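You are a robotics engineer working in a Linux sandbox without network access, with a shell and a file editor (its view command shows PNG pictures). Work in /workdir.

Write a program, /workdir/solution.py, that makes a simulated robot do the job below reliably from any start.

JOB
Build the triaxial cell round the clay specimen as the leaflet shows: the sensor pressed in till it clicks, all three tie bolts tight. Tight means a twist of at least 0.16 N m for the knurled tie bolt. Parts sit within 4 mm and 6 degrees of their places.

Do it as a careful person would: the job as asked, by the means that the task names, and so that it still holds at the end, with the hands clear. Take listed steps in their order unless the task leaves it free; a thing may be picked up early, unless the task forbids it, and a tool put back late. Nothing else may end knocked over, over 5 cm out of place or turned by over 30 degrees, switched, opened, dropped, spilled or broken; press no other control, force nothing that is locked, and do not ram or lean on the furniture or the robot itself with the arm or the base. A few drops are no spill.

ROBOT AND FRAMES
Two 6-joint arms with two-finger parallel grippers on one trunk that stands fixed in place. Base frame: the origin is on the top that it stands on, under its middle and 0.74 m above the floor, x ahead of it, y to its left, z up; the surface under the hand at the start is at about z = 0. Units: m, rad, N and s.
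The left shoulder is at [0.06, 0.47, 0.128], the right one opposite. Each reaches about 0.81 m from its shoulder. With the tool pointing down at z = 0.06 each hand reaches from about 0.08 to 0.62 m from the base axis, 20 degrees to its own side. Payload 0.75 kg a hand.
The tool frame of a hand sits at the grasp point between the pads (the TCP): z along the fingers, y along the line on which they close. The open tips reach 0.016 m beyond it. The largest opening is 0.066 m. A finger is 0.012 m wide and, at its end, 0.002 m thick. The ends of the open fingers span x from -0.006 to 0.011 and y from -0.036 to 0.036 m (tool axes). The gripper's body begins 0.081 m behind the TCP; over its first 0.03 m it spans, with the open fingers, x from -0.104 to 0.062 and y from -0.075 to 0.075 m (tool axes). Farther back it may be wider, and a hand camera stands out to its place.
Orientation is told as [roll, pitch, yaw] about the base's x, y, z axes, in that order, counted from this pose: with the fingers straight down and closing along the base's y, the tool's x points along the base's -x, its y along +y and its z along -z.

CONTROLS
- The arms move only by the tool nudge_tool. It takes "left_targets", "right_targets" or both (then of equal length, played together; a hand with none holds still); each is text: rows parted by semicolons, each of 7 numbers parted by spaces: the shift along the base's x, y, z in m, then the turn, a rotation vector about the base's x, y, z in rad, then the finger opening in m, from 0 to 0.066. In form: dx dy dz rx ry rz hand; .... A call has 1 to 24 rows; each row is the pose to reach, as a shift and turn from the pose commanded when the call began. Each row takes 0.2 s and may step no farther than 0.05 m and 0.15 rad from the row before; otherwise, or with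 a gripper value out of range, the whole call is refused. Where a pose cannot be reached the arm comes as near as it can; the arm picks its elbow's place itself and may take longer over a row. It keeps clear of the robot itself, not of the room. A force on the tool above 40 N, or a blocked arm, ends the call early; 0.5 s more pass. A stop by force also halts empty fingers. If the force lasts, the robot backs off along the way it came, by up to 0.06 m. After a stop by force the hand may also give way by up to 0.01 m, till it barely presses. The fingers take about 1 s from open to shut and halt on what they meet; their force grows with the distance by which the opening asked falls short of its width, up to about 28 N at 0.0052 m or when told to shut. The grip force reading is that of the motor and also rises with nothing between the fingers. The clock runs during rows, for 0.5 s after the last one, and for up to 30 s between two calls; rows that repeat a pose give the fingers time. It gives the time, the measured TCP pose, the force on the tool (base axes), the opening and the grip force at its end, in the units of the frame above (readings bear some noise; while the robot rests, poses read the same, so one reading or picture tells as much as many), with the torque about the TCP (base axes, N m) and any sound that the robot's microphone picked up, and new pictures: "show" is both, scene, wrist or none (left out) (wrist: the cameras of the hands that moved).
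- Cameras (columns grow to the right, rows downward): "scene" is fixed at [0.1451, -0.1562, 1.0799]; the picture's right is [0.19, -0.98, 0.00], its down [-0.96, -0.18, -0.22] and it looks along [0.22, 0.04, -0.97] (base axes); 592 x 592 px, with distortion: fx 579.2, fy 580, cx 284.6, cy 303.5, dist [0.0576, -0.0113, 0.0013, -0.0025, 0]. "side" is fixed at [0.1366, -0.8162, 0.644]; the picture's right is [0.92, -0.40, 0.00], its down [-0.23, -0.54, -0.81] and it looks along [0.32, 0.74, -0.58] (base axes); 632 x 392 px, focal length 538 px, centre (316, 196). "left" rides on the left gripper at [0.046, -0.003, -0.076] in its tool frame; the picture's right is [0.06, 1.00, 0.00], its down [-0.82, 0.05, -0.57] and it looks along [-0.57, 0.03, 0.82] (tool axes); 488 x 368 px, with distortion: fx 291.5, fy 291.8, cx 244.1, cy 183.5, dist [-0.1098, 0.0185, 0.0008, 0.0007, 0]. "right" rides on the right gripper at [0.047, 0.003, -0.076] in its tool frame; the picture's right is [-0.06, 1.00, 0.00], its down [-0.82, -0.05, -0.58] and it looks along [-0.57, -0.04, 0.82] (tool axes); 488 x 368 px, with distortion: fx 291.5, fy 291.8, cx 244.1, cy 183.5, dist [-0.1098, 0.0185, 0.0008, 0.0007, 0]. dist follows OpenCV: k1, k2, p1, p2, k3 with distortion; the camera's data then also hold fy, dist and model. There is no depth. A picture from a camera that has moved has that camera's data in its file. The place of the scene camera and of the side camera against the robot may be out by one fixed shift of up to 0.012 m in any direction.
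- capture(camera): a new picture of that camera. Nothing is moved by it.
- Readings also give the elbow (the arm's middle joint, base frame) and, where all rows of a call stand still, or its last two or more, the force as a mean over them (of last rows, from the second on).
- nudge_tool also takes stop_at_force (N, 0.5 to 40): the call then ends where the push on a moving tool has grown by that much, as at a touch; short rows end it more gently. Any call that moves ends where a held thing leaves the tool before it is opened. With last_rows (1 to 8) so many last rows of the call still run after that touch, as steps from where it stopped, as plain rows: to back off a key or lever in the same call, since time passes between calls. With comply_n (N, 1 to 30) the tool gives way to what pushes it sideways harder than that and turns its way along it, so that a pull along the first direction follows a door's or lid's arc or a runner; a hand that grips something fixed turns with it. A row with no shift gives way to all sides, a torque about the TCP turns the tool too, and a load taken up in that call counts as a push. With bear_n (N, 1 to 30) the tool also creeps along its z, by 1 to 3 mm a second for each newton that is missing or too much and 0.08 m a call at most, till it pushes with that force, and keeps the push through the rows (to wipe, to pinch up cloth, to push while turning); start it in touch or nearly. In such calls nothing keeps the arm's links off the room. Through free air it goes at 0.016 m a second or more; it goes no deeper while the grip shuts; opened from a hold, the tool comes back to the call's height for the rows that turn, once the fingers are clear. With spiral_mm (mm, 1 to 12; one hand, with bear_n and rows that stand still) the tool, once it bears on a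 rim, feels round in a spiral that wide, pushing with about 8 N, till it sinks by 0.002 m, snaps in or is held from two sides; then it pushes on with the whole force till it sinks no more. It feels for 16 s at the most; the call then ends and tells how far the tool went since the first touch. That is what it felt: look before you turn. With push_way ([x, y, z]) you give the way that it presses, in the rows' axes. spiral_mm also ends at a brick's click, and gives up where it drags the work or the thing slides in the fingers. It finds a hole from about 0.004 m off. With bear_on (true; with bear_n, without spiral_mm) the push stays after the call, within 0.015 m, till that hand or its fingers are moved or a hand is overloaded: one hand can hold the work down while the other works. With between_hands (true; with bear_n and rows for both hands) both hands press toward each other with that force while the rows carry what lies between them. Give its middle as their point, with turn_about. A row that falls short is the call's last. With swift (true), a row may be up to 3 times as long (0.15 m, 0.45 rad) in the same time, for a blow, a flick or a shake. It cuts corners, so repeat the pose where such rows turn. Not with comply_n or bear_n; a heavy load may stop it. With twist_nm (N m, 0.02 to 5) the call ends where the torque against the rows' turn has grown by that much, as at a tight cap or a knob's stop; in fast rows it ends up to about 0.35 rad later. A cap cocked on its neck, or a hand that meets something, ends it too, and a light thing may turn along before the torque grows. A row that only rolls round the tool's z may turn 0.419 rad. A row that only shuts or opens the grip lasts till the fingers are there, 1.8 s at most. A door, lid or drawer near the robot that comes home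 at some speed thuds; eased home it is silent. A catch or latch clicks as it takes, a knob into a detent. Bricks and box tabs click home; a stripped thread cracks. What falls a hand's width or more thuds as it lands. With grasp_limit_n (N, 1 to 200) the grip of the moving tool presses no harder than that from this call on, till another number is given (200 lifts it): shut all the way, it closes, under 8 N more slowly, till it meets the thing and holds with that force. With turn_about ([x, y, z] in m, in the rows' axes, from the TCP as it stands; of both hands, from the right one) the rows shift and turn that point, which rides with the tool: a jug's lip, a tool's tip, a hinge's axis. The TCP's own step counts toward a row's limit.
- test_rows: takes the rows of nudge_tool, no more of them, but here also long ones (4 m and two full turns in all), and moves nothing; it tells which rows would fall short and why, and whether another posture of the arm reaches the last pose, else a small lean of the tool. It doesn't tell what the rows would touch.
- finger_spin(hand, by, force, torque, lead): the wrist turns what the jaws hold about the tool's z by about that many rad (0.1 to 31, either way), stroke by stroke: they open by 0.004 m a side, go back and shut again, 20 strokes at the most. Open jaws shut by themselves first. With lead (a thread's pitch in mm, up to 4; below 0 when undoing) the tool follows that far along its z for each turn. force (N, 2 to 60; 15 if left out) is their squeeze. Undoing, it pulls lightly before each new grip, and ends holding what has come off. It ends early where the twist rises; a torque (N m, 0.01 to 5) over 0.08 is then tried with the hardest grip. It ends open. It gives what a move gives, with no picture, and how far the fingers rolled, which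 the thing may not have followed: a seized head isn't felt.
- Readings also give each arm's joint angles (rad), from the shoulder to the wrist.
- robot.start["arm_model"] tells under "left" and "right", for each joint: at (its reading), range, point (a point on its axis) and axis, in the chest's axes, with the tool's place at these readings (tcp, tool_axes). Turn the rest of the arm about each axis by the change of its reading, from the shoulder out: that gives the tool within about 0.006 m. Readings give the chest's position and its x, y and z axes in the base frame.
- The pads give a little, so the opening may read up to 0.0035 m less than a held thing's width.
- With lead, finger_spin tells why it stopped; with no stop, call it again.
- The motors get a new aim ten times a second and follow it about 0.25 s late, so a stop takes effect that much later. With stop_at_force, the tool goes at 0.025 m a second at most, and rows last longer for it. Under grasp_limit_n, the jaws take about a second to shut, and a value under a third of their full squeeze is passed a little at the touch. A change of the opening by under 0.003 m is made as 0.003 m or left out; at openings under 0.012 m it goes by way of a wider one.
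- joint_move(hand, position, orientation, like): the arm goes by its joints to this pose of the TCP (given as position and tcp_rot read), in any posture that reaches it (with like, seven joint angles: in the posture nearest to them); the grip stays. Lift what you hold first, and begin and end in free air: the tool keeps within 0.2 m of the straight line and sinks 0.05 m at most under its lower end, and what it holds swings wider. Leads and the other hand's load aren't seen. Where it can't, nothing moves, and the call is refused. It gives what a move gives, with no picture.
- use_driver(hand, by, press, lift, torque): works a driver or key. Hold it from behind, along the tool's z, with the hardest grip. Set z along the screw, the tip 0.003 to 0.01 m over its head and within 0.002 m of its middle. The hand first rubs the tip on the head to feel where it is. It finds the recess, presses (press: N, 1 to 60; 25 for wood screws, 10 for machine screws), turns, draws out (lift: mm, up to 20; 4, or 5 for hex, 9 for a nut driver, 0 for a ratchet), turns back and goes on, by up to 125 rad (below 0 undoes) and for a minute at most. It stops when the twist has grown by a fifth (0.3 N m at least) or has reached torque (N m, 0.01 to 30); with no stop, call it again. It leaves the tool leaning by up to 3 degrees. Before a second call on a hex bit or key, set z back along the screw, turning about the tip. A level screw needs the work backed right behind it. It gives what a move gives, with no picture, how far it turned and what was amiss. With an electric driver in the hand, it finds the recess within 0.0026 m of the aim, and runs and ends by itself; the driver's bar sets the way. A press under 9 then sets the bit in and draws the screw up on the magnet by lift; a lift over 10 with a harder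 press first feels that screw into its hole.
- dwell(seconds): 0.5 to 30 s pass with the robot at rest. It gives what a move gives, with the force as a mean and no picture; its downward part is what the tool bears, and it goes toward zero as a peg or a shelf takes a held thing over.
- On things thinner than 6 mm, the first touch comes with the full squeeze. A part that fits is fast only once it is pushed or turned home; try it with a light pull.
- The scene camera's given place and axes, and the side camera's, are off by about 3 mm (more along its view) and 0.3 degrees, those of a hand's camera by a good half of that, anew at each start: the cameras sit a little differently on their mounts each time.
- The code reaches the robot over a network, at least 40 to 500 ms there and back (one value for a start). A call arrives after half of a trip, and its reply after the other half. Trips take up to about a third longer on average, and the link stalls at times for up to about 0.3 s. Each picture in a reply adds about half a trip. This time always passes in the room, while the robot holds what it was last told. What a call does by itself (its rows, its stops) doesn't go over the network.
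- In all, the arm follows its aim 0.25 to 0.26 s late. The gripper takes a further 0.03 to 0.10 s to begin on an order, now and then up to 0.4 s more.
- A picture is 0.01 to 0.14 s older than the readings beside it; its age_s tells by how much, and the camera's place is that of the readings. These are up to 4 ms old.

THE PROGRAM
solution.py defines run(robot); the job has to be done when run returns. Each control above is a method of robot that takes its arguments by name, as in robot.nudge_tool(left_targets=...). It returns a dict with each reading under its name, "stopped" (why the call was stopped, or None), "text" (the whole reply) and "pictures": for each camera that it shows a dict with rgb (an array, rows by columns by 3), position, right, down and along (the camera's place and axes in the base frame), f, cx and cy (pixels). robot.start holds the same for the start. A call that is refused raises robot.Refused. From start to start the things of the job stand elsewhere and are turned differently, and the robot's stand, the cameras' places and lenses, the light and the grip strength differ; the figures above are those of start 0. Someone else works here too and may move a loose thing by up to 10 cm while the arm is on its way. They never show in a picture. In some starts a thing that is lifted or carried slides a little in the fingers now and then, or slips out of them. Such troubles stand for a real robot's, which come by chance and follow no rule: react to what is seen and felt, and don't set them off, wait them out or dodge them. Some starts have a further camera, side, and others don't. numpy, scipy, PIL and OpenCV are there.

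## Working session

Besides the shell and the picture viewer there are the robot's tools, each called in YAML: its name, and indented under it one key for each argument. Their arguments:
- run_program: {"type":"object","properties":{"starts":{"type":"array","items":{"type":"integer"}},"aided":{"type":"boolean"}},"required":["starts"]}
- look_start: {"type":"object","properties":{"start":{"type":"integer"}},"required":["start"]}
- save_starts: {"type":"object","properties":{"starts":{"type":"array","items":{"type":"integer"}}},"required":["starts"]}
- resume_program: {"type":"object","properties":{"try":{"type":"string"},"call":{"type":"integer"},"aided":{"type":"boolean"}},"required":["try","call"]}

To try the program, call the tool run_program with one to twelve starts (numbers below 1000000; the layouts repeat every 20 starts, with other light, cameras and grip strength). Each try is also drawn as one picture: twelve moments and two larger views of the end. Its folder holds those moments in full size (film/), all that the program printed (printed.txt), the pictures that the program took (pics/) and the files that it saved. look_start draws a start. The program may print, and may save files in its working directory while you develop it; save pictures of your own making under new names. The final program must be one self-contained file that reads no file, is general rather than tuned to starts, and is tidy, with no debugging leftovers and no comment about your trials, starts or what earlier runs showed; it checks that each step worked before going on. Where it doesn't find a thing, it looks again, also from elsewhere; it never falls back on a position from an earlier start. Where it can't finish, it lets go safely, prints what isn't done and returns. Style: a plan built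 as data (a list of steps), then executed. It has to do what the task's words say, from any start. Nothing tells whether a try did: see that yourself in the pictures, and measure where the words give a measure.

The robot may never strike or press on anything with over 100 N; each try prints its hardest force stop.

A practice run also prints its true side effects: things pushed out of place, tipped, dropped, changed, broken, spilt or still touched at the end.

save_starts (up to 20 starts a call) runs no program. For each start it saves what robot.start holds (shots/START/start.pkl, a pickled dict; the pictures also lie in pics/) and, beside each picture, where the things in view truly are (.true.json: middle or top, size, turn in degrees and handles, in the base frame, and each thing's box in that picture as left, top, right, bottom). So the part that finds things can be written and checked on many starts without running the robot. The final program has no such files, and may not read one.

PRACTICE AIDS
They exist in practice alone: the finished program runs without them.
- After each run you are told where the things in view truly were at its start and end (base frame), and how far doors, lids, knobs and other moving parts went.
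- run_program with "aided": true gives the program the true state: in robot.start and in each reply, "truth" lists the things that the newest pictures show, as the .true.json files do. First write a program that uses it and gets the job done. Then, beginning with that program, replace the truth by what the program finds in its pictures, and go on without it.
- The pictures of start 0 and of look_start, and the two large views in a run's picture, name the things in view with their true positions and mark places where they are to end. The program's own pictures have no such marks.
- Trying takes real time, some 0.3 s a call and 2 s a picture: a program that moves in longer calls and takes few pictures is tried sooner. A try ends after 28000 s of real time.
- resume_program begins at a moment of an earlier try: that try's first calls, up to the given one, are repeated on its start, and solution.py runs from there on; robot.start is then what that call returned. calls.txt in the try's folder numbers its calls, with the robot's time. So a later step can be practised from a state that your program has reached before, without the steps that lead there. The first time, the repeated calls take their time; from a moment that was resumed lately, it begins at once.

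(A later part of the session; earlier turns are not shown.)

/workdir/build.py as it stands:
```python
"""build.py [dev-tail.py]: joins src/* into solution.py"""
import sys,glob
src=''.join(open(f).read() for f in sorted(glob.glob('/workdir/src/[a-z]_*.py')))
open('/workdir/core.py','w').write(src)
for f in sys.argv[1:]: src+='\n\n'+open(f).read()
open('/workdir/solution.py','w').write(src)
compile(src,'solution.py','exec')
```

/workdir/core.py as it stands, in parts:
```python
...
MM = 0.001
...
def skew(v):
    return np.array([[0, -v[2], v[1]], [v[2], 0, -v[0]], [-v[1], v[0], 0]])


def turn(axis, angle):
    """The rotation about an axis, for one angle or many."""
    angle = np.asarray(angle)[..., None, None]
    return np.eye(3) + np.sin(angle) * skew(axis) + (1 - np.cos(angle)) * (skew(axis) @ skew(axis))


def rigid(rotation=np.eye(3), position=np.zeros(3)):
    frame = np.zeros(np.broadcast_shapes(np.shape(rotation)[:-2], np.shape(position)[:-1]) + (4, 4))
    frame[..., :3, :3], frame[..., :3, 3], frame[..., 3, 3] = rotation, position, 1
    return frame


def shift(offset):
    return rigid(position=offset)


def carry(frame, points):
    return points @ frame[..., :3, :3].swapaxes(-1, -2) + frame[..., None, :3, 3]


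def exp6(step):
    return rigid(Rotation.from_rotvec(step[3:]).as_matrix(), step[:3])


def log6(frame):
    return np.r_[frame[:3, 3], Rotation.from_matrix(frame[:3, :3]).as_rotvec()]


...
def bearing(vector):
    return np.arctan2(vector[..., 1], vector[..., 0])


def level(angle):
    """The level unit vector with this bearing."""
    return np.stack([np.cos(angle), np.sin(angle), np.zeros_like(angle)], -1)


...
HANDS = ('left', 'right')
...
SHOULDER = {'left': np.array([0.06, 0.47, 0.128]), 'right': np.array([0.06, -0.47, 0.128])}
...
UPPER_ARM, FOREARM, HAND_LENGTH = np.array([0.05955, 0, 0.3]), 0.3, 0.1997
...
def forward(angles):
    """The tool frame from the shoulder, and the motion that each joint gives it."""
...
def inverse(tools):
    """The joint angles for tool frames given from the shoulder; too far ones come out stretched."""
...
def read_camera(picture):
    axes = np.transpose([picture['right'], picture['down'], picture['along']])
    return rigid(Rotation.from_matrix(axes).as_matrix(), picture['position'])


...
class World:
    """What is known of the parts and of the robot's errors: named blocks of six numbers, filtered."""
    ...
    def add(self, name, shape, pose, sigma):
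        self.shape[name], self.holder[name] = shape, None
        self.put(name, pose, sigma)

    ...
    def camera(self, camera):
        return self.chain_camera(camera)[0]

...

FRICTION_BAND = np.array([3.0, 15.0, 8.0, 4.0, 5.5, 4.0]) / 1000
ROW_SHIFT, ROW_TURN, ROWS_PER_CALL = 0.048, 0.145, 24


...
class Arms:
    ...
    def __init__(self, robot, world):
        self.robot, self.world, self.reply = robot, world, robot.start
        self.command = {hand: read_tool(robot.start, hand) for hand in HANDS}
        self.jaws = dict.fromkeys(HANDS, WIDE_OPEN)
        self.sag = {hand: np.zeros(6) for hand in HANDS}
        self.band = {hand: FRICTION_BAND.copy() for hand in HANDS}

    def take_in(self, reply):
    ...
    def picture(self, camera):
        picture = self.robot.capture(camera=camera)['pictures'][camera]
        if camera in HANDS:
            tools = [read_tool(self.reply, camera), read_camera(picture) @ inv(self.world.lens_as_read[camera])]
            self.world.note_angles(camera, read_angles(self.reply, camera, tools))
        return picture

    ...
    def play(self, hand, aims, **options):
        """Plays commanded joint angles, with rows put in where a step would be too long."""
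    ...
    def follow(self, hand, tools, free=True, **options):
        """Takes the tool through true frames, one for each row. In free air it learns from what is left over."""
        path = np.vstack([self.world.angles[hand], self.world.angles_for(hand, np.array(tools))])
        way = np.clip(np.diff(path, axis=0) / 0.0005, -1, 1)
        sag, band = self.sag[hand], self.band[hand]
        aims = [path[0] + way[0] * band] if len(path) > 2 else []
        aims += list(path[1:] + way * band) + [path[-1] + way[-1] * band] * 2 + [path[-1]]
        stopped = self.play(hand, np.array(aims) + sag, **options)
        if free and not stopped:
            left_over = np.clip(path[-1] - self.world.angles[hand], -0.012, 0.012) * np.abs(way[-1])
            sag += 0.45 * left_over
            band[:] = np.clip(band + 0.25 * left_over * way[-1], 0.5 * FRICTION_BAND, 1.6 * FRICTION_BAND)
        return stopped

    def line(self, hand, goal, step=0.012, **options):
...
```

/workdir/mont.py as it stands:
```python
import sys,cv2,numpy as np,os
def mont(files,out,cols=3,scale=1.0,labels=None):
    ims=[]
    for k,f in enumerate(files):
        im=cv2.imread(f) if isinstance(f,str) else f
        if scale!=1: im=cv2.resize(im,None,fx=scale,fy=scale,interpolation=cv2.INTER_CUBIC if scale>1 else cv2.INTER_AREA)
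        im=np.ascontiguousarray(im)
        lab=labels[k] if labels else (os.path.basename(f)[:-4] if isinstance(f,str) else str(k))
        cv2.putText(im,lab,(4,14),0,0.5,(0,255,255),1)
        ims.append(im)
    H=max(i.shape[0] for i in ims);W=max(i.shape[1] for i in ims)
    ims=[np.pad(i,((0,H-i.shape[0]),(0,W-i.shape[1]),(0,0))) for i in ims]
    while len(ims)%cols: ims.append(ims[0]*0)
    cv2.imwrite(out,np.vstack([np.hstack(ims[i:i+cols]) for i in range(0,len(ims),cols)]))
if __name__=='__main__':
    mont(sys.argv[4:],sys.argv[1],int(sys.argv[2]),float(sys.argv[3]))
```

```bash
cd /workdir
python3 - <<'E'
s=open('src/g_arms.py').read()
s=s.replace('''FRICTION_BAND = np.array([3.0, 15.0, 8.0, 4.0, 5.5, 4.0]) / 1000
ROW_SHIFT, ROW_TURN, ROWS_PER_CALL = 0.048, 0.145, 24
''','''SAG_PER_TORQUE = np.array([0, 2.95, 1.4, 9.5, 7.0, 0]) / 1000
FRICTION_BAND = np.array([2.2, 8.5, 8.0, 2.6, 3.2, 2.8]) / 1000
BAND_PER_TORQUE = np.array([0, 1.35, 0, 0, 0, 0]) / 1000
ROW_SHIFT, ROW_TURN, ROWS_PER_CALL = 0.048, 0.145, 24


def weight_torques(angles):
    """What the arm's own weight asks of each joint."""
    tool, motions = forward(angles)
    elbow = turn(Z, angles[0]) @ turn(Y, angles[1]) @ UPPER_ARM
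    wrist, hand = carry(tool, np.array([-HAND_LENGTH * Z, [-0.01, 0, -0.115]]))
    torques = np.zeros(6)
    for centre, weight, joints in ((0.6 * elbow, 7.85, 2), ((elbow + wrist) / 2, 8.34, 4), (hand, 9.81, 6)):
        torques[:joints] -= weight * (motions[:3] - skew(centre) @ motions[3:])[2, :joints]
    return torques
''')
s=s.replace('''        self.sag = {hand: np.zeros(6) for hand in HANDS}
        self.band = {hand: FRICTION_BAND.copy() for hand in HANDS}
''','''        self.trim = {hand: np.zeros(6) for hand in HANDS}
''')
a=s.index("        way = np.clip(np.diff");b=s.index("        return stopped\n")
s=s[:a]+'''        steps = np.diff(path, axis=0)
        way = np.clip(steps / 0.0005, -1, 1) * (np.ptp(path, axis=0) > 0.0012)
        torques = np.array([weight_torques(angles) for angles in path])
        rest = path - SAG_PER_TORQUE * torques + self.trim[hand]
        push = way * (FRICTION_BAND + BAND_PER_TORQUE * np.abs(torques[1:]))
        aims = [rest[0] + push[0]] if len(steps) > 1 else []
        stopped = self.play(hand, aims + list(rest[1:] + push) + [rest[-1] + push[-1]] * 2 + [rest[-1]], **options)
        if free and not stopped:
            left_over = np.clip(path[-1] - self.world.angles[hand], -0.015, 0.015) * np.abs(way[-1])
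            self.trim[hand] += np.where(np.abs(left_over) > 2.2 * AIM_SCATTER, 0.6, 0.25) * left_over
'''+s[b:]
s=s.replace("ROW_SHIFT, ROW_TURN, ROWS_PER_CALL = 0.048","AIM_SCATTER = np.array([1.5, 1.8, 2.5, 2.5, 2.7, 3.2]) / 1000\nROW_SHIFT, ROW_TURN, ROWS_PER_CALL = 0.048")
open('src/g_arms.py','w').write(s)
E
cat > src/b_shapes.py <<'E'


# ---------------------------------------------------------------- the shapes of the parts (given in mm)

Drum = namedtuple('Drum', 'x y low high radius edges')      # edges: top rim, bottom rim, sides
Spot = namedtuple('Spot', 'point colour')
Grip = namedtuple('Grip', 'height width squeeze')
Shape = namedtuple('Shape', 'drums spots lines blocks grip symmetry clear', defaults=((), (), None, None, False))


def drum(low, high, radius, edges='', at=(0, 0)):
    return Drum(at[0] * MM, at[1] * MM, low * MM, high * MM, radius * MM, edges)


def spots(colour, *points):
    return [Spot(np.array(point) * MM, colour) for point in points]


def ring(radius, height, count, phase=0.0):
    return radius * level(phase + np.arange(count) * 2 * np.pi / count) + height * Z


def lines(*corners):
    return [np.array(pair) * MM for pair in zip(corners, corners[1:])]


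def block(low, high, frame=np.eye(4)):
    return frame @ shift(np.add(low, high) * MM / 2), np.subtract(high, low) * MM / 2


BOLT_CIRCLE, INSERT_TOP, PORT = 46, 34, np.array([0, -106, 36])
BOLT_TURNS = turn(Z, np.arange(3) * 2 * np.pi / 3)
INSERTS = BOLT_TURNS @ [0, BOLT_CIRCLE, INSERT_TOP]
PEDESTAL_TOP, GASKET_TOP, RACK_TOP = 42, 24, 8
RACK_SOCKETS = [(-80, 0), (0, 0), (80, 0), (-40, -84), (40, -84)]
LEAFLET_FACE = rigid(turn(X, np.radians(-30)), 3 * MM * Z)

BASE = Shape(
    drums=[drum(0, 24, 75, 't'), drum(24, 24, 30, 't'), drum(24, 29, 25.5), drum(29, PEDESTAL_TOP, 17.5, 't'),
           drum(24, 36, 11, 't', PORT), drum(36, 36, 6.5, 't', PORT)]
    + [part for at in INSERTS for part in (drum(24, 34, 9, 't', at), drum(34, 34, 4.6, 't', at))],
    lines=lines((-15, -80, 24), (-15, -128, 24), (15, -128, 24), (15, -80, 24)),
    blocks=[block((-15, -128, 0), (15, -70, 24)), block((-106, -16, 0), (106, 16, 30))],
    spots=spots('steel', (0, 0, 42)) + spots('iron', *ring(63, 24, 6), (0, -86, 24))
    + spots('brass', PORT + 8.5 * X, PORT - 8.5 * X, *(INSERTS + 6.5 * X), *(INSERTS - 6.5 * X))
    + spots('-iron', *ring(92, 20, 4, np.pi / 4)),
    symmetry=1)
SENSOR = Shape(
    drums=[drum(-10, 22, 11.5, 'tbs'), drum(-18, -10, 11.5, 'b'), drum(-30, -18, 4.8, 'bs'), drum(22, 30, 5, 't')],
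    spots=spots('yellow', (0, 0, 6), (0, 0, -3), (0, 0, 15)) + spots('steel', (0, 0, -20), (0, 0, -26))
    + spots('black', (0, 0, 28)),
    grip=Grip(6 * MM, 23 * MM, 200))
STONE = Shape(
    drums=[drum(0, 8, 17.5, 'tb')],
    spots=spots('stone', (0, 0, 8), *ring(12, 8, 5)) + spots('-stone', *ring(27, 4, 8)),
    grip=Grip(4 * MM, 35 * MM, 200))
CLAY = Shape(
    drums=[drum(0, 70, 17.5, 'tbs')],
    spots=spots('clay', (0, 0, 35), (0, 0, 8), *ring(12, 66, 4), *ring(12, 12, 4, np.pi / 4)),
    grip=Grip(48 * MM, 35 * MM, 5))
CAP = Shape(
    drums=[drum(0, 16, 17.5, 'tb'), drum(16, 16, 6, 't')],
    spots=spots('steel', (0, 0, 16)) + spots('black', *ring(12, 16, 6)) + spots('-black', *ring(32, 8, 6)),
    grip=Grip(8 * MM, 35 * MM, 200))
TUBE = Shape(
    drums=[drum(0, 132, 30, 'tbs'), drum(132, 132, 26, 't')],
    spots=spots('glass', (0, 0, 66), *ring(24, 125, 6), *ring(24, 10, 6), *ring(24, 66, 6)),
    grip=Grip(108 * MM, 60 * MM, 200), clear=True)
HEAD = Shape(
    drums=[drum(6, 18, 57, 'tb'), drum(0, 6, 25.5), drum(18, 36, 14, 't'), drum(36, 36, 6.3, 't')],
    lines=[line @ rotation.T for rotation in BOLT_TURNS
           for line in lines((-3.5, 56, 18), (-3.5, 42.6, 18), (3.5, 42.6, 18), (3.5, 56, 18))],
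    spots=spots('-red', (0, 0, 36)) + spots('red', *ring(48, 18, 6)) + spots('brass', *ring(10, 36, 3))
    + spots('-red', *ring(47, 18, 3, np.pi / 2), *ring(53, 18, 3, np.pi / 2)),
    grip=Grip(27 * MM, 28 * MM, 200), symmetry=3)
BOLT = Shape(
    drums=[drum(160, 174, 14, 'ts'), drum(150, 160, 7), drum(0, 150, 3, 'bs')],
    spots=spots('brass', (0, 0, 170), *ring(8, 170, 4)) + spots('steel', (0, 0, 120), (0, 0, 60)),
    grip=Grip(168 * MM, 28 * MM, 200))
RAM = Shape(
    drums=[drum(60, 75, 10, 'ts'), drum(0, 60, 5, 'bs')],
    spots=spots('steel', (0, 0, 72), *ring(6, 70, 4), (0, 0, 40), (0, 0, 20), (0, 0, 5)) + spots('-steel', *ring(17, 68, 5)),
    grip=Grip(68 * MM, 20 * MM, 200))
RACK = Shape(
    drums=[drum(RACK_TOP, 48, 9, 't', at) for at in RACK_SOCKETS],
    lines=lines((-110, -112, 8), (-110, 28, 8), (110, 28, 8), (110, -112, 8), (-110, -112, 8)),
    blocks=[block((-110, -112, 0), (110, 28, RACK_TOP))],
    spots=spots('brass', (0, 0, 182), (-80, 0, 182), (80, 0, 182), (-87, 0, 182), (87, 0, 182), (0, 8, 182), (0, -8, 182))
    + spots('iron', *itertools.product((-100, 0, 100), (-102, -50), [8])),
    symmetry=1)
LEAFLET = Shape(
    drums=[],
    lines=[carry(LEAFLET_FACE, line) for line in lines((-210, 0, 0), (210, 0, 0), (210, 0, 297), (-210, 0, 297), (-210, 0, 0))],
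    blocks=[block((-210, 0, 0), (210, 5, 300), LEAFLET_FACE), block((-210, 0, 0), (210, 193, 10))],
    spots=[Spot(carry(LEAFLET_FACE, np.array([x, 0, z]) * MM)[0], colour) for colour, x, z in (
        [('paper', x, z) for x in (0, -200, 200, -100, 100) for z in (8, 150, 290)]
        + [('-paper', x, z) for x in (-225, 225) for z in (30, 150, 270)] + [('-paper', x, -15) for x in (-150, 0, 150)])],
    symmetry=1)

SHAPES = {'base': BASE, 'rack': RACK, 'leaflet': LEAFLET, 'head': HEAD, 'clay': CLAY, 'sensor': SENSOR,
          'stone 1': STONE, 'stone 2': STONE, 'cap': CAP, 'tube': TUBE, 'ram': RAM,
          'bolt 1': BOLT, 'bolt 2': BOLT, 'bolt 3': BOLT}


def skin(shape):
    """Points all over the drums of a shape."""
    points = []
    for x, y, low, high, radius, _ in shape.drums:
        for height in np.linspace(low, high, int((high - low) / 0.015) + 2):
            points.append(ring(radius, height, int(radius / 0.003) + 2) + [x, y, 0])
    return np.vstack(points)


# ---------------------------------------------------------------- the shape of the robot

FINGER_SECTIONS = np.array([(16, -6, 6, 0, 2), (-10, -16, 18, 3.5, 13), (-38, -28, 29, 7, 26), (-72, -22, 22, 11, 30)])
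HAND_BALLS = [[(x, y, -93, 18) for x in (-14, 14) for y in (-60, -30, 0, 30, 60)],
              [(50, 0, -81, 14), (32, 0, -92, 10)],
              [(-82, -12, -106, 24), (-82, 12, -106, 24), (-48, 0, -118, 18)],
              [(0, -15, -122, 30), (0, 15, -122, 30), (0, 0, -160, 36), (0, 0, -200, 42)]]
FIXTURES = Shape(drums=[drum(0, 50, 48), drum(50, 140, 32), drum(140, 600, 45, at=(-60, 0))]
                 + [part for at in SHOULDER.values()
                    for part in (drum(0, 20, 105, at=at / MM), drum(0, 180, 66, at=at / MM))], spots=[])


def finger(side, opening, heights):
    """Points round one finger at these places along the tool's axis."""
    x_low, x_high, y_in, y_out = (np.interp(heights, *FINGER_SECTIONS[::-1, [0, k]].T) for k in (1, 2, 3, 4))
    corners = ((x_low, y_in), (x_high, y_in), (x_low, y_out), (x_high, y_out), ((x_low + x_high) / 2, y_out))
    return np.vstack([np.c_[x, side * (y + opening / MM / 2), heights] for x, y in corners]) * MM


def robot_links(hand, tools, opening, heights=(16, 8, -2, -14, -26, -38, -54, -70)):
    """For tool frames, the links of an arm as groups of balls: their centres and radii. The fingers come first."""
    links = []
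    for side in (-1, 1):
        points = finger(side, opening, np.array(heights))
        links.append((carry(tools, points), np.zeros(len(points))))
    links += [(carry(tools, np.array(balls)[:, :3] * MM), np.array(balls)[:, 3] * MM) for balls in HAND_BALLS]
    angles = inverse(shift(-SHOULDER[hand]) @ tools)
    elbow = SHOULDER[hand] + turn(Z, angles[..., 0]) @ turn(Y, angles[..., 1]) @ UPPER_ARM
    wrist = tools[..., :3, 3] - HAND_LENGTH * tools[..., :3, 2]
    for end, shares, radii in ((wrist, np.linspace(0, 0.86, 7), [52, 45, 32, 30, 30, 34, 40]),
                               (SHOULDER[hand], np.linspace(0.15, 0.45, 3), [42, 32, 32])):
        links.append((elbow[..., None, :] + shares[:, None] * (end - elbow)[..., None, :], np.array(radii) * MM))
    return links


class Solids:
    """Drums and blocks in the room, to measure distances to and to cast rays at."""

    def __init__(self, placed):
        frames, halves, self.round = [], [], []
        for shape, pose in placed:
            drums = [(shift([x, y, (low + high) / 2]), (radius, radius, (high - low) / 2))
                     for x, y, low, high, radius, _ in shape.drums if high > low]
            for frame, half in drums + list(shape.blocks):
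                frames.append(pose @ frame)
                halves.append(half)
            self.round += [True] * len(drums) + [False] * len(shape.blocks)
        self.inward = inv(np.reshape(frames, (-1, 4, 4)))
        self.halves, self.round = np.reshape(halves, (-1, 3)), np.array(self.round, bool)

    def distance(self, points, far=0.12):
        """From each point to the nearest solid, up to the far limit."""
        flat = points.reshape(-1, 3)
        nearest = np.full(len(flat), far)
        for inward, half, is_round in zip(self.inward, self.halves, self.round):
            local = flat @ inward[:3, :3].T + inward[:3, 3]
            near = np.flatnonzero((np.abs(local[:, 0]) < half[0] + far) & (np.abs(local[:, 1]) < half[1] + far))
            out = np.abs(local[near]) - half
            if is_round:
                out = np.c_[np.hypot(local[near, 0], local[near, 1]) - half[0], out[:, 2]]
            nearest[near] = np.minimum(nearest[near], norm(np.maximum(out, 0), axis=1) + np.minimum(out.max(1), 0))
        return nearest.reshape(points.shape[:-1])

    def hide(self, points, eye, grown):
        """Which points have a drum, grown by that much, between them and the eye."""
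        inward, halves = self.inward[self.round], self.halves[self.round] + grown
        start = carry(inward, points)
        ray = carry(inward, eye) - start + 1e-9
        ends = (np.array([-1, 1])[:, None, None] * halves[:, 2:] - start[..., 2]) / ray[..., 2]
        first, last = np.maximum(ends.min(0), 0), np.minimum(ends.max(0), 1)
        closest = np.clip(-(start * ray)[..., :2].sum(-1) / (ray[..., :2] ** 2).sum(-1), first, last)
        return ((first < last) & (norm((start + closest[..., None] * ray)[..., :2], axis=-1) < halves[:, :1])).any(0)
E
cat > src/c_view.py <<'E'


# ---------------------------------------------------------------- pictures

# Mean and spread of log(red / green), log(blue / green) and log(green), all against the table's.
COLOURS = {
    'red': ((0.66, -0.03, -0.55), (0.18, 0.14, 0.40)),
    'clay': ((0.38, -0.32, -0.55), (0.10, 0.14, 0.40)),
    'brass': ((0.16, -0.50, -0.20), (0.09, 0.22, 0.45)),
    'yellow': ((0.13, -0.95, 0.05), (0.09, 0.30, 0.28)),
    'stone': ((0.02, -0.02, 0.32), (0.04, 0.06, 0.11)),
    'black': ((-0.01, 0.06, -1.00), (0.08, 0.10, 0.28)),
    'iron': ((-0.03, 0.09, -0.50), (0.05, 0.07, 0.22)),
    'steel': ((-0.025, 0.065, -0.20), (0.04, 0.04, 0.35)),
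    'glass': ((-0.07, 0.07, -0.08), (0.05, 0.04, 0.14)),
    'paper': ((0.01, 0.0, 0.22), (0.04, 0.05, 0.13)),
}
TO_CONTRAST = np.array([[1 / 3, 1 / 3, 1 / 3], [1.22, -1.22, 0], [0.71, 0.71, -1.41]], np.float32)
DIRECTIONS = 8
Outline = namedtuple('Outline', 'points tangents outward')


def outline(shape, eye, focal):
    """Points on the edges of a shape as seen from the eye, about three pixels apart."""
    def count(length, at, least, most):
        return int(np.clip(length * focal / norm(eye - at) / 3, least, most))

    pieces = []
    for x, y, low, high, radius, edges in shape.drums:
        axis = np.array([x, y, 0])
        facing, distance = bearing(eye - axis), norm((eye - axis)[:2])
        for letter, height in (('t', high), ('b', low)):
            if letter in edges:
                out = ring(1, 0, count(2 * np.pi * radius, axis + height * Z, 10, 90), facing + 0.05)
                pieces.append((axis + height * Z + radius * out, np.cross(Z, out), out))
        if 's' in edges and distance > 1.3 * radius:
            number = count((high - low) * distance / norm(eye - axis - high * Z), axis + high * Z, 2, 30)
            heights = low + (high - low) * (np.arange(number) + 0.7) / (number + 0.4)
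            for side in (-1, 1):
                out = np.tile(level(facing + side * np.arccos(radius / distance)), (number, 1))
                pieces.append((axis + heights[:, None] * Z + radius * out, np.tile(Z, (number, 1)), out))
    for start, end in shape.lines:
        number = count(norm(end - start), start, 2, 25)
        points = start + (np.arange(number)[:, None] + 1) / (number + 1) * (end - start)
        pieces.append((points, np.tile((end - start) / norm(end - start), (number, 1)), 0 * points))
    return Outline(*map(np.vstack, zip(*pieces)))


class View:
    """One picture: its lens, its edges and colours, and where the robot is in the way."""

    def __init__(self, camera, picture):
        self.camera, self.rgb = camera, np.asarray(picture['rgb'], np.float32)
        self.focal = np.array([picture['f'], picture.get('fy', picture['f'])])
        self.centre = np.array([picture['cx'], picture['cy']])
        self.distortion = picture.get('dist', np.zeros(5))
        self.contrast = cv2.GaussianBlur(self.rgb, (0, 0), 0.6) @ TO_CONTRAST.T
        self.size = np.array(self.rgb.shape[1::-1])
        self.open_depth = np.pad(np.full(self.size[::-1] - 6, 9, np.float32), 3)
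        self.table = np.zeros(3)

    def project(self, points):
        """The pixels of points given in the camera's frame."""
        depth = np.maximum(points[..., 2], 1e-3)
        x, y = np.clip(points[..., 0] / depth, -2, 2), np.clip(points[..., 1] / depth, -2, 2)
        k1, k2, p1, p2, k3 = self.distortion
        square = x * x + y * y
        scale = 1 + square * (k1 + square * (k2 + square * k3))
        return np.stack([x * scale + 2 * p1 * x * y + p2 * (square + 2 * x * x),
                         y * scale + 2 * p2 * x * y + p1 * (square + 2 * y * y)], -1) * self.focal + self.centre

    def at(self, image, pixels):
        column, row = np.moveaxis(np.clip(pixels + 0.5, 0, self.size - 1).astype(int), -1, 0)
        return image[row, column]

    def block_out(self, centres, radii, margin):
        """Marks what a group of balls, given in the camera's frame, hides."""
        points = (centres[:, None] + radii[:, None, None] * ring(1, 0, 8)).reshape(-1, 3)
        points = points[np.abs(points[:, :2]).max(1) < 2 * (points[:, 2] - 0.004)]
        if len(points) > 2:
            mask = np.zeros(self.open_depth.shape, np.uint8)
            hull = cv2.convexHull(self.project(points).round().astype(np.int32))
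            cv2.polylines(cv2.fillConvexPoly(mask, hull, 1), [hull], True, 1, 2 * margin + 1)
            np.minimum(self.open_depth, points[:, 2].min() - radii.max(), out=self.open_depth, where=mask > 0)

    def shows(self, points):
        return (points[..., 2] > 0.03) & (points[..., 2] < self.at(self.open_depth, self.project(points)))

    @cached_property
    def colours(self):
        red, green, blue = np.moveaxis(np.log(cv2.GaussianBlur(self.rgb, (0, 0), 0.9) + 4), -1, 0)
        return np.stack([red - green, blue - green, green], -1)

    def likeness(self, colour, pixels):
        """From 0 to 1, how much these pixels have a colour, or with a minus sign before its name, have it not."""
        mean, sigma = COLOURS[colour.lstrip('-')]
        like = np.exp(-(((self.at(self.colours, pixels) - self.table - mean) / sigma) ** 2).sum(-1) / 4)
        return 1 - like if colour[0] == '-' else like

    @cached_property
    def edge_maps(self):
        """How strongly each pixel lies on an edge that faces each of some directions."""
        across, down = cv2.Sobel(self.contrast, -1, 1, 0) / 8, cv2.Sobel(self.contrast, -1, 0, 1) / 8
        xx, xy, yy = (across * across).sum(-1), (across * down).sum(-1), (down * down).sum(-1)
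        strengths = np.array([np.sqrt(np.abs(c * c * xx + 2 * c * s * xy + s * s * yy))
                              for c, s, _ in ring(1, 0, 2 * DIRECTIONS)[:DIRECTIONS].astype(np.float32)])
        strengths = np.clip(strengths - 0.75 * np.roll(strengths, DIRECTIONS // 2, 0) - 0.5, 0, 7) / 7
        return np.array([cv2.GaussianBlur(strength, (0, 0), 1.0) for strength in strengths])

    def best_shift(self, pixels, normals, reach):
        """The shift in the picture that lays an outline best on edges, and its score."""
        if len(pixels) > 150:
            keep = np.linspace(0, len(pixels) - 1, 150).astype(int)
            pixels, normals = pixels[keep], normals[keep]
        steps = np.arange(-reach, reach + 1, 1 + reach // 25)
        facing = np.round(bearing(normals) * DIRECTIONS / np.pi).astype(int) % DIRECTIONS
        columns, rows = (np.clip(pixels[:, k, None] + steps + 0.5, 0, self.size[k] - 1).astype(int) for k in (0, 1))
        scores = self.edge_maps[facing[:, None, None], rows[:, :, None], columns[:, None, :]].mean(0)
        scores *= 1 - 0.1 * (steps[:, None] ** 2 + steps ** 2) / reach ** 2
        row, column = np.unravel_index(scores.argmax(), scores.shape)
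        return scores.max(), steps[[column, row]]

    def nearest_edges(self, pixels, normals, reach):
        """Along each normal, the offset of the likeliest edge and its strength."""
        steps = np.arange(-reach - 1, reach + 1.1, 0.5)
        profile = 0
        for aside in (-1, 0, 1):
            grid = (pixels + aside * normals[:, ::-1] * [1, -1])[:, None] + steps[:, None] * normals[:, None]
            profile = profile + cv2.remap(self.contrast, grid.astype(np.float32), None, cv2.INTER_LINEAR,
                                          borderMode=cv2.BORDER_REPLICATE) / 3
        slope = norm(profile[:, 2:] - profile[:, :-2], axis=-1)
        before, here, after, steps = slope[:, :-2], slope[:, 1:-1], slope[:, 2:], steps[2:-2]
        merit = np.where((here > before) & (here >= after), np.sqrt(here) * np.exp(-(steps / reach) ** 2), 0)
        best = np.arange(len(pixels)), merit.argmax(1)
        bend = np.minimum(before[best] - 2 * here[best] + after[best], -1e-6)
        offset = np.clip(0.25 * (before[best] - after[best]) / bend, -0.5, 0.5)
        return steps[best[1]] + offset, np.where(merit[best] > 0, here[best], 0)


# ---------------------------------------------------------------- fitting a shape to a picture

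Fit = namedtuple('Fit', 'frame weight support colour count')
NUDGES = np.array([exp6(step) for step in np.eye(6) * 1e-5])
FAINTEST_EDGE = 2.5


class Fitter:
    """Lays a shape on a picture. Frames are the shape's in the camera's; the screens may hide parts of it."""

    def __init__(self, view, shape, screens):
        self.view, self.shape, self.screens = view, shape, screens
        self.itself = Solids([] if shape.clear else [(shape, np.eye(4))])

    def unscreened(self, frame, points):
        points = carry(frame, points)
        return self.view.shows(points) & ~self.screens.hide(points, np.zeros(3), 1.5 * MM)

    def visible(self, frame):
        eye = inv(frame)[:3, 3]
        edges = outline(self.shape, eye, self.view.focal[0])
        keep = self.unscreened(frame, edges.points) & ~self.itself.hide(edges.points, eye, -0.2 * MM)
        return Outline(*(array[keep] for array in edges))

    def drawn(self, frame, edges):
        """Pixels and normals of an outline, and how its pixels move with each of the six numbers of the pose."""
        pixels = self.view.project(carry(frame, edges.points))
        along = self.view.project(carry(frame, edges.points + 1e-4 * edges.tangents)) - pixels
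        normals = along[:, ::-1] * [1, -1] / (norm(along, axis=1, keepdims=True) + 1e-12)
        motion = (self.view.project(carry(frame @ NUDGES, edges.points)) - pixels) / 1e-5
        return pixels, normals, np.moveaxis(motion, 0, -1)

    def rough(self, frame, edges, cov):
        """Searches the poses that the covariance allows: shifts in the picture, and the two chief changes of form."""
        pixels, normals, motion = self.drawn(frame, edges)
        root = np.linalg.cholesky(cov)
        reach = int(np.clip(3 * norm(motion.mean(0) @ root, 2), 3, 70))
        form = np.einsum('ni,nij->nj', normals, motion - motion.mean(0)) @ root
        grids = []
        for mode in np.linalg.svd(form, full_matrices=False)[2][:2]:
            steps = min(int(np.percentile(np.abs(form @ mode), 92) + 0.3), 4)
            grids.append([2.3 * k / (steps + 0.3) * root @ mode for k in range(-steps, steps + 1)])
        best = -1, pixels
        for first, second in itertools.product(*grids):
            tried = self.view.project(carry(frame @ exp6(first + second), edges.points))
            tried += pixels.mean(0) - tried.mean(0)
            score, offset = self.view.best_shift(tried, normals, reach)
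            score *= 1 - 0.015 * norm(np.linalg.solve(root, first + second)) ** 2
            if score > best[0]:
                best = score, tried + offset
        return best[1]

    def fit(self, guess, cov):
        """The pose that the edges and the guess give, with what the edges alone tell of it; None if out of sight."""
        frame, edges = guess, self.visible(guess)
        if len(edges.points) < 14:
            return None
        prior, targets = inv(cov), self.rough(guess, edges, cov)
        for reach in (0, 0, 4, 3, 2, 2):
            if reach in (4, 3):
                edges = self.visible(frame)
                if len(edges.points) < 14:
                    return None
            pixels, normals, motion = self.drawn(frame, edges)
            swell = (self.view.project(carry(frame, edges.points + 1e-5 * edges.outward)) - pixels) / 1e-5
            slopes = np.einsum('ni,nij->nj', normals, np.dstack([motion, swell]))
            if reach:
                offsets, strengths = self.view.nearest_edges(pixels, normals, reach)
                trust = np.clip((strengths - FAINTEST_EDGE) / 6, 0, 1)
            else:
                offsets, trust = ((targets - pixels) * normals).sum(1), np.full(len(pixels), 0.25)
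            step = np.zeros(7)
            for _ in range(4):
                weights = trust / (1 + ((offsets - slopes @ step) / (0.3 * reach or 50)) ** 2)
                weights *= 4 * min(1, 30 / (weights.sum() + 1e-9))
                told = slopes.T @ (slopes * weights[:, None]) + np.diag([0] * 6 + [(0.25 * MM) ** -2])
                pull = slopes.T @ (weights * offsets)
                step = np.linalg.solve(told + np.pad(prior, (0, 1)), pull - np.r_[prior @ log6(inv(guess) @ frame), 0])
            frame = frame @ exp6(step[:6])
        weight = told[:6, :6] - np.outer(told[6, :6], told[6, :6]) / told[6, 6]
        alone = np.linalg.solve(told + np.pad(prior, (0, 1)) / 100, pull - told @ step)
        on_edge = (np.abs(offsets - slopes @ step) < 0.9) & (strengths > FAINTEST_EDGE + 1)
        return Fit(frame @ exp6(alone[:6]), weight, on_edge.mean(), self.colour(frame), len(pixels))

    def colour(self, frame):
        """How well the spots of the shape that are in sight have their colours."""
        own = [spot for spot in self.shape.spots if spot.colour[0] != '-']
        seen = self.unscreened(frame, np.reshape([spot.point for spot in own], (-1, 3)))
        likes = [self.view.likeness(spot.colour, self.view.project(carry(frame, spot.point)[0]))
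                 for spot in itertools.compress(own, seen)]
        return np.mean(likes) if likes else 0.5
E
python3 build.py; cat > t.py <<'E'
from core import *
import pickle
from mont import mont
L=pickle.load(open('runs/006_start4/log.pkl','rb'));st=pickle.load(open('shots/4/start.pkl','rb'));w=World(st)
ims=[]
for c,p,a,o in L[:5]+L[5:8:2]+L[6:7]:
    w.angles=a;v=View(c,p);E=inv(w.camera(c)) if c in HANDS else inv(read_camera(p));im=np.ascontiguousarray(p['rgb'][...,::-1])
    for h in HANDS:
        for k,(cen,r) in enumerate(robot_links(h,w.tool(h),o[h],np.arange(16,-72,-4))):
            if h!=c or k<2: v.block_out(carry(E,cen),r,0)
    m=(v.open_depth<9).astype(np.uint8);cs,_=cv2.findContours(m,cv2.RETR_LIST,cv2.CHAIN_APPROX_NONE);cv2.drawContours(im,cs,-1,(0,255,0),1);ims.append(im)
mont(ims,'v/a.png',3,1)
E
python3 t.py
```

```text
(no output)
```

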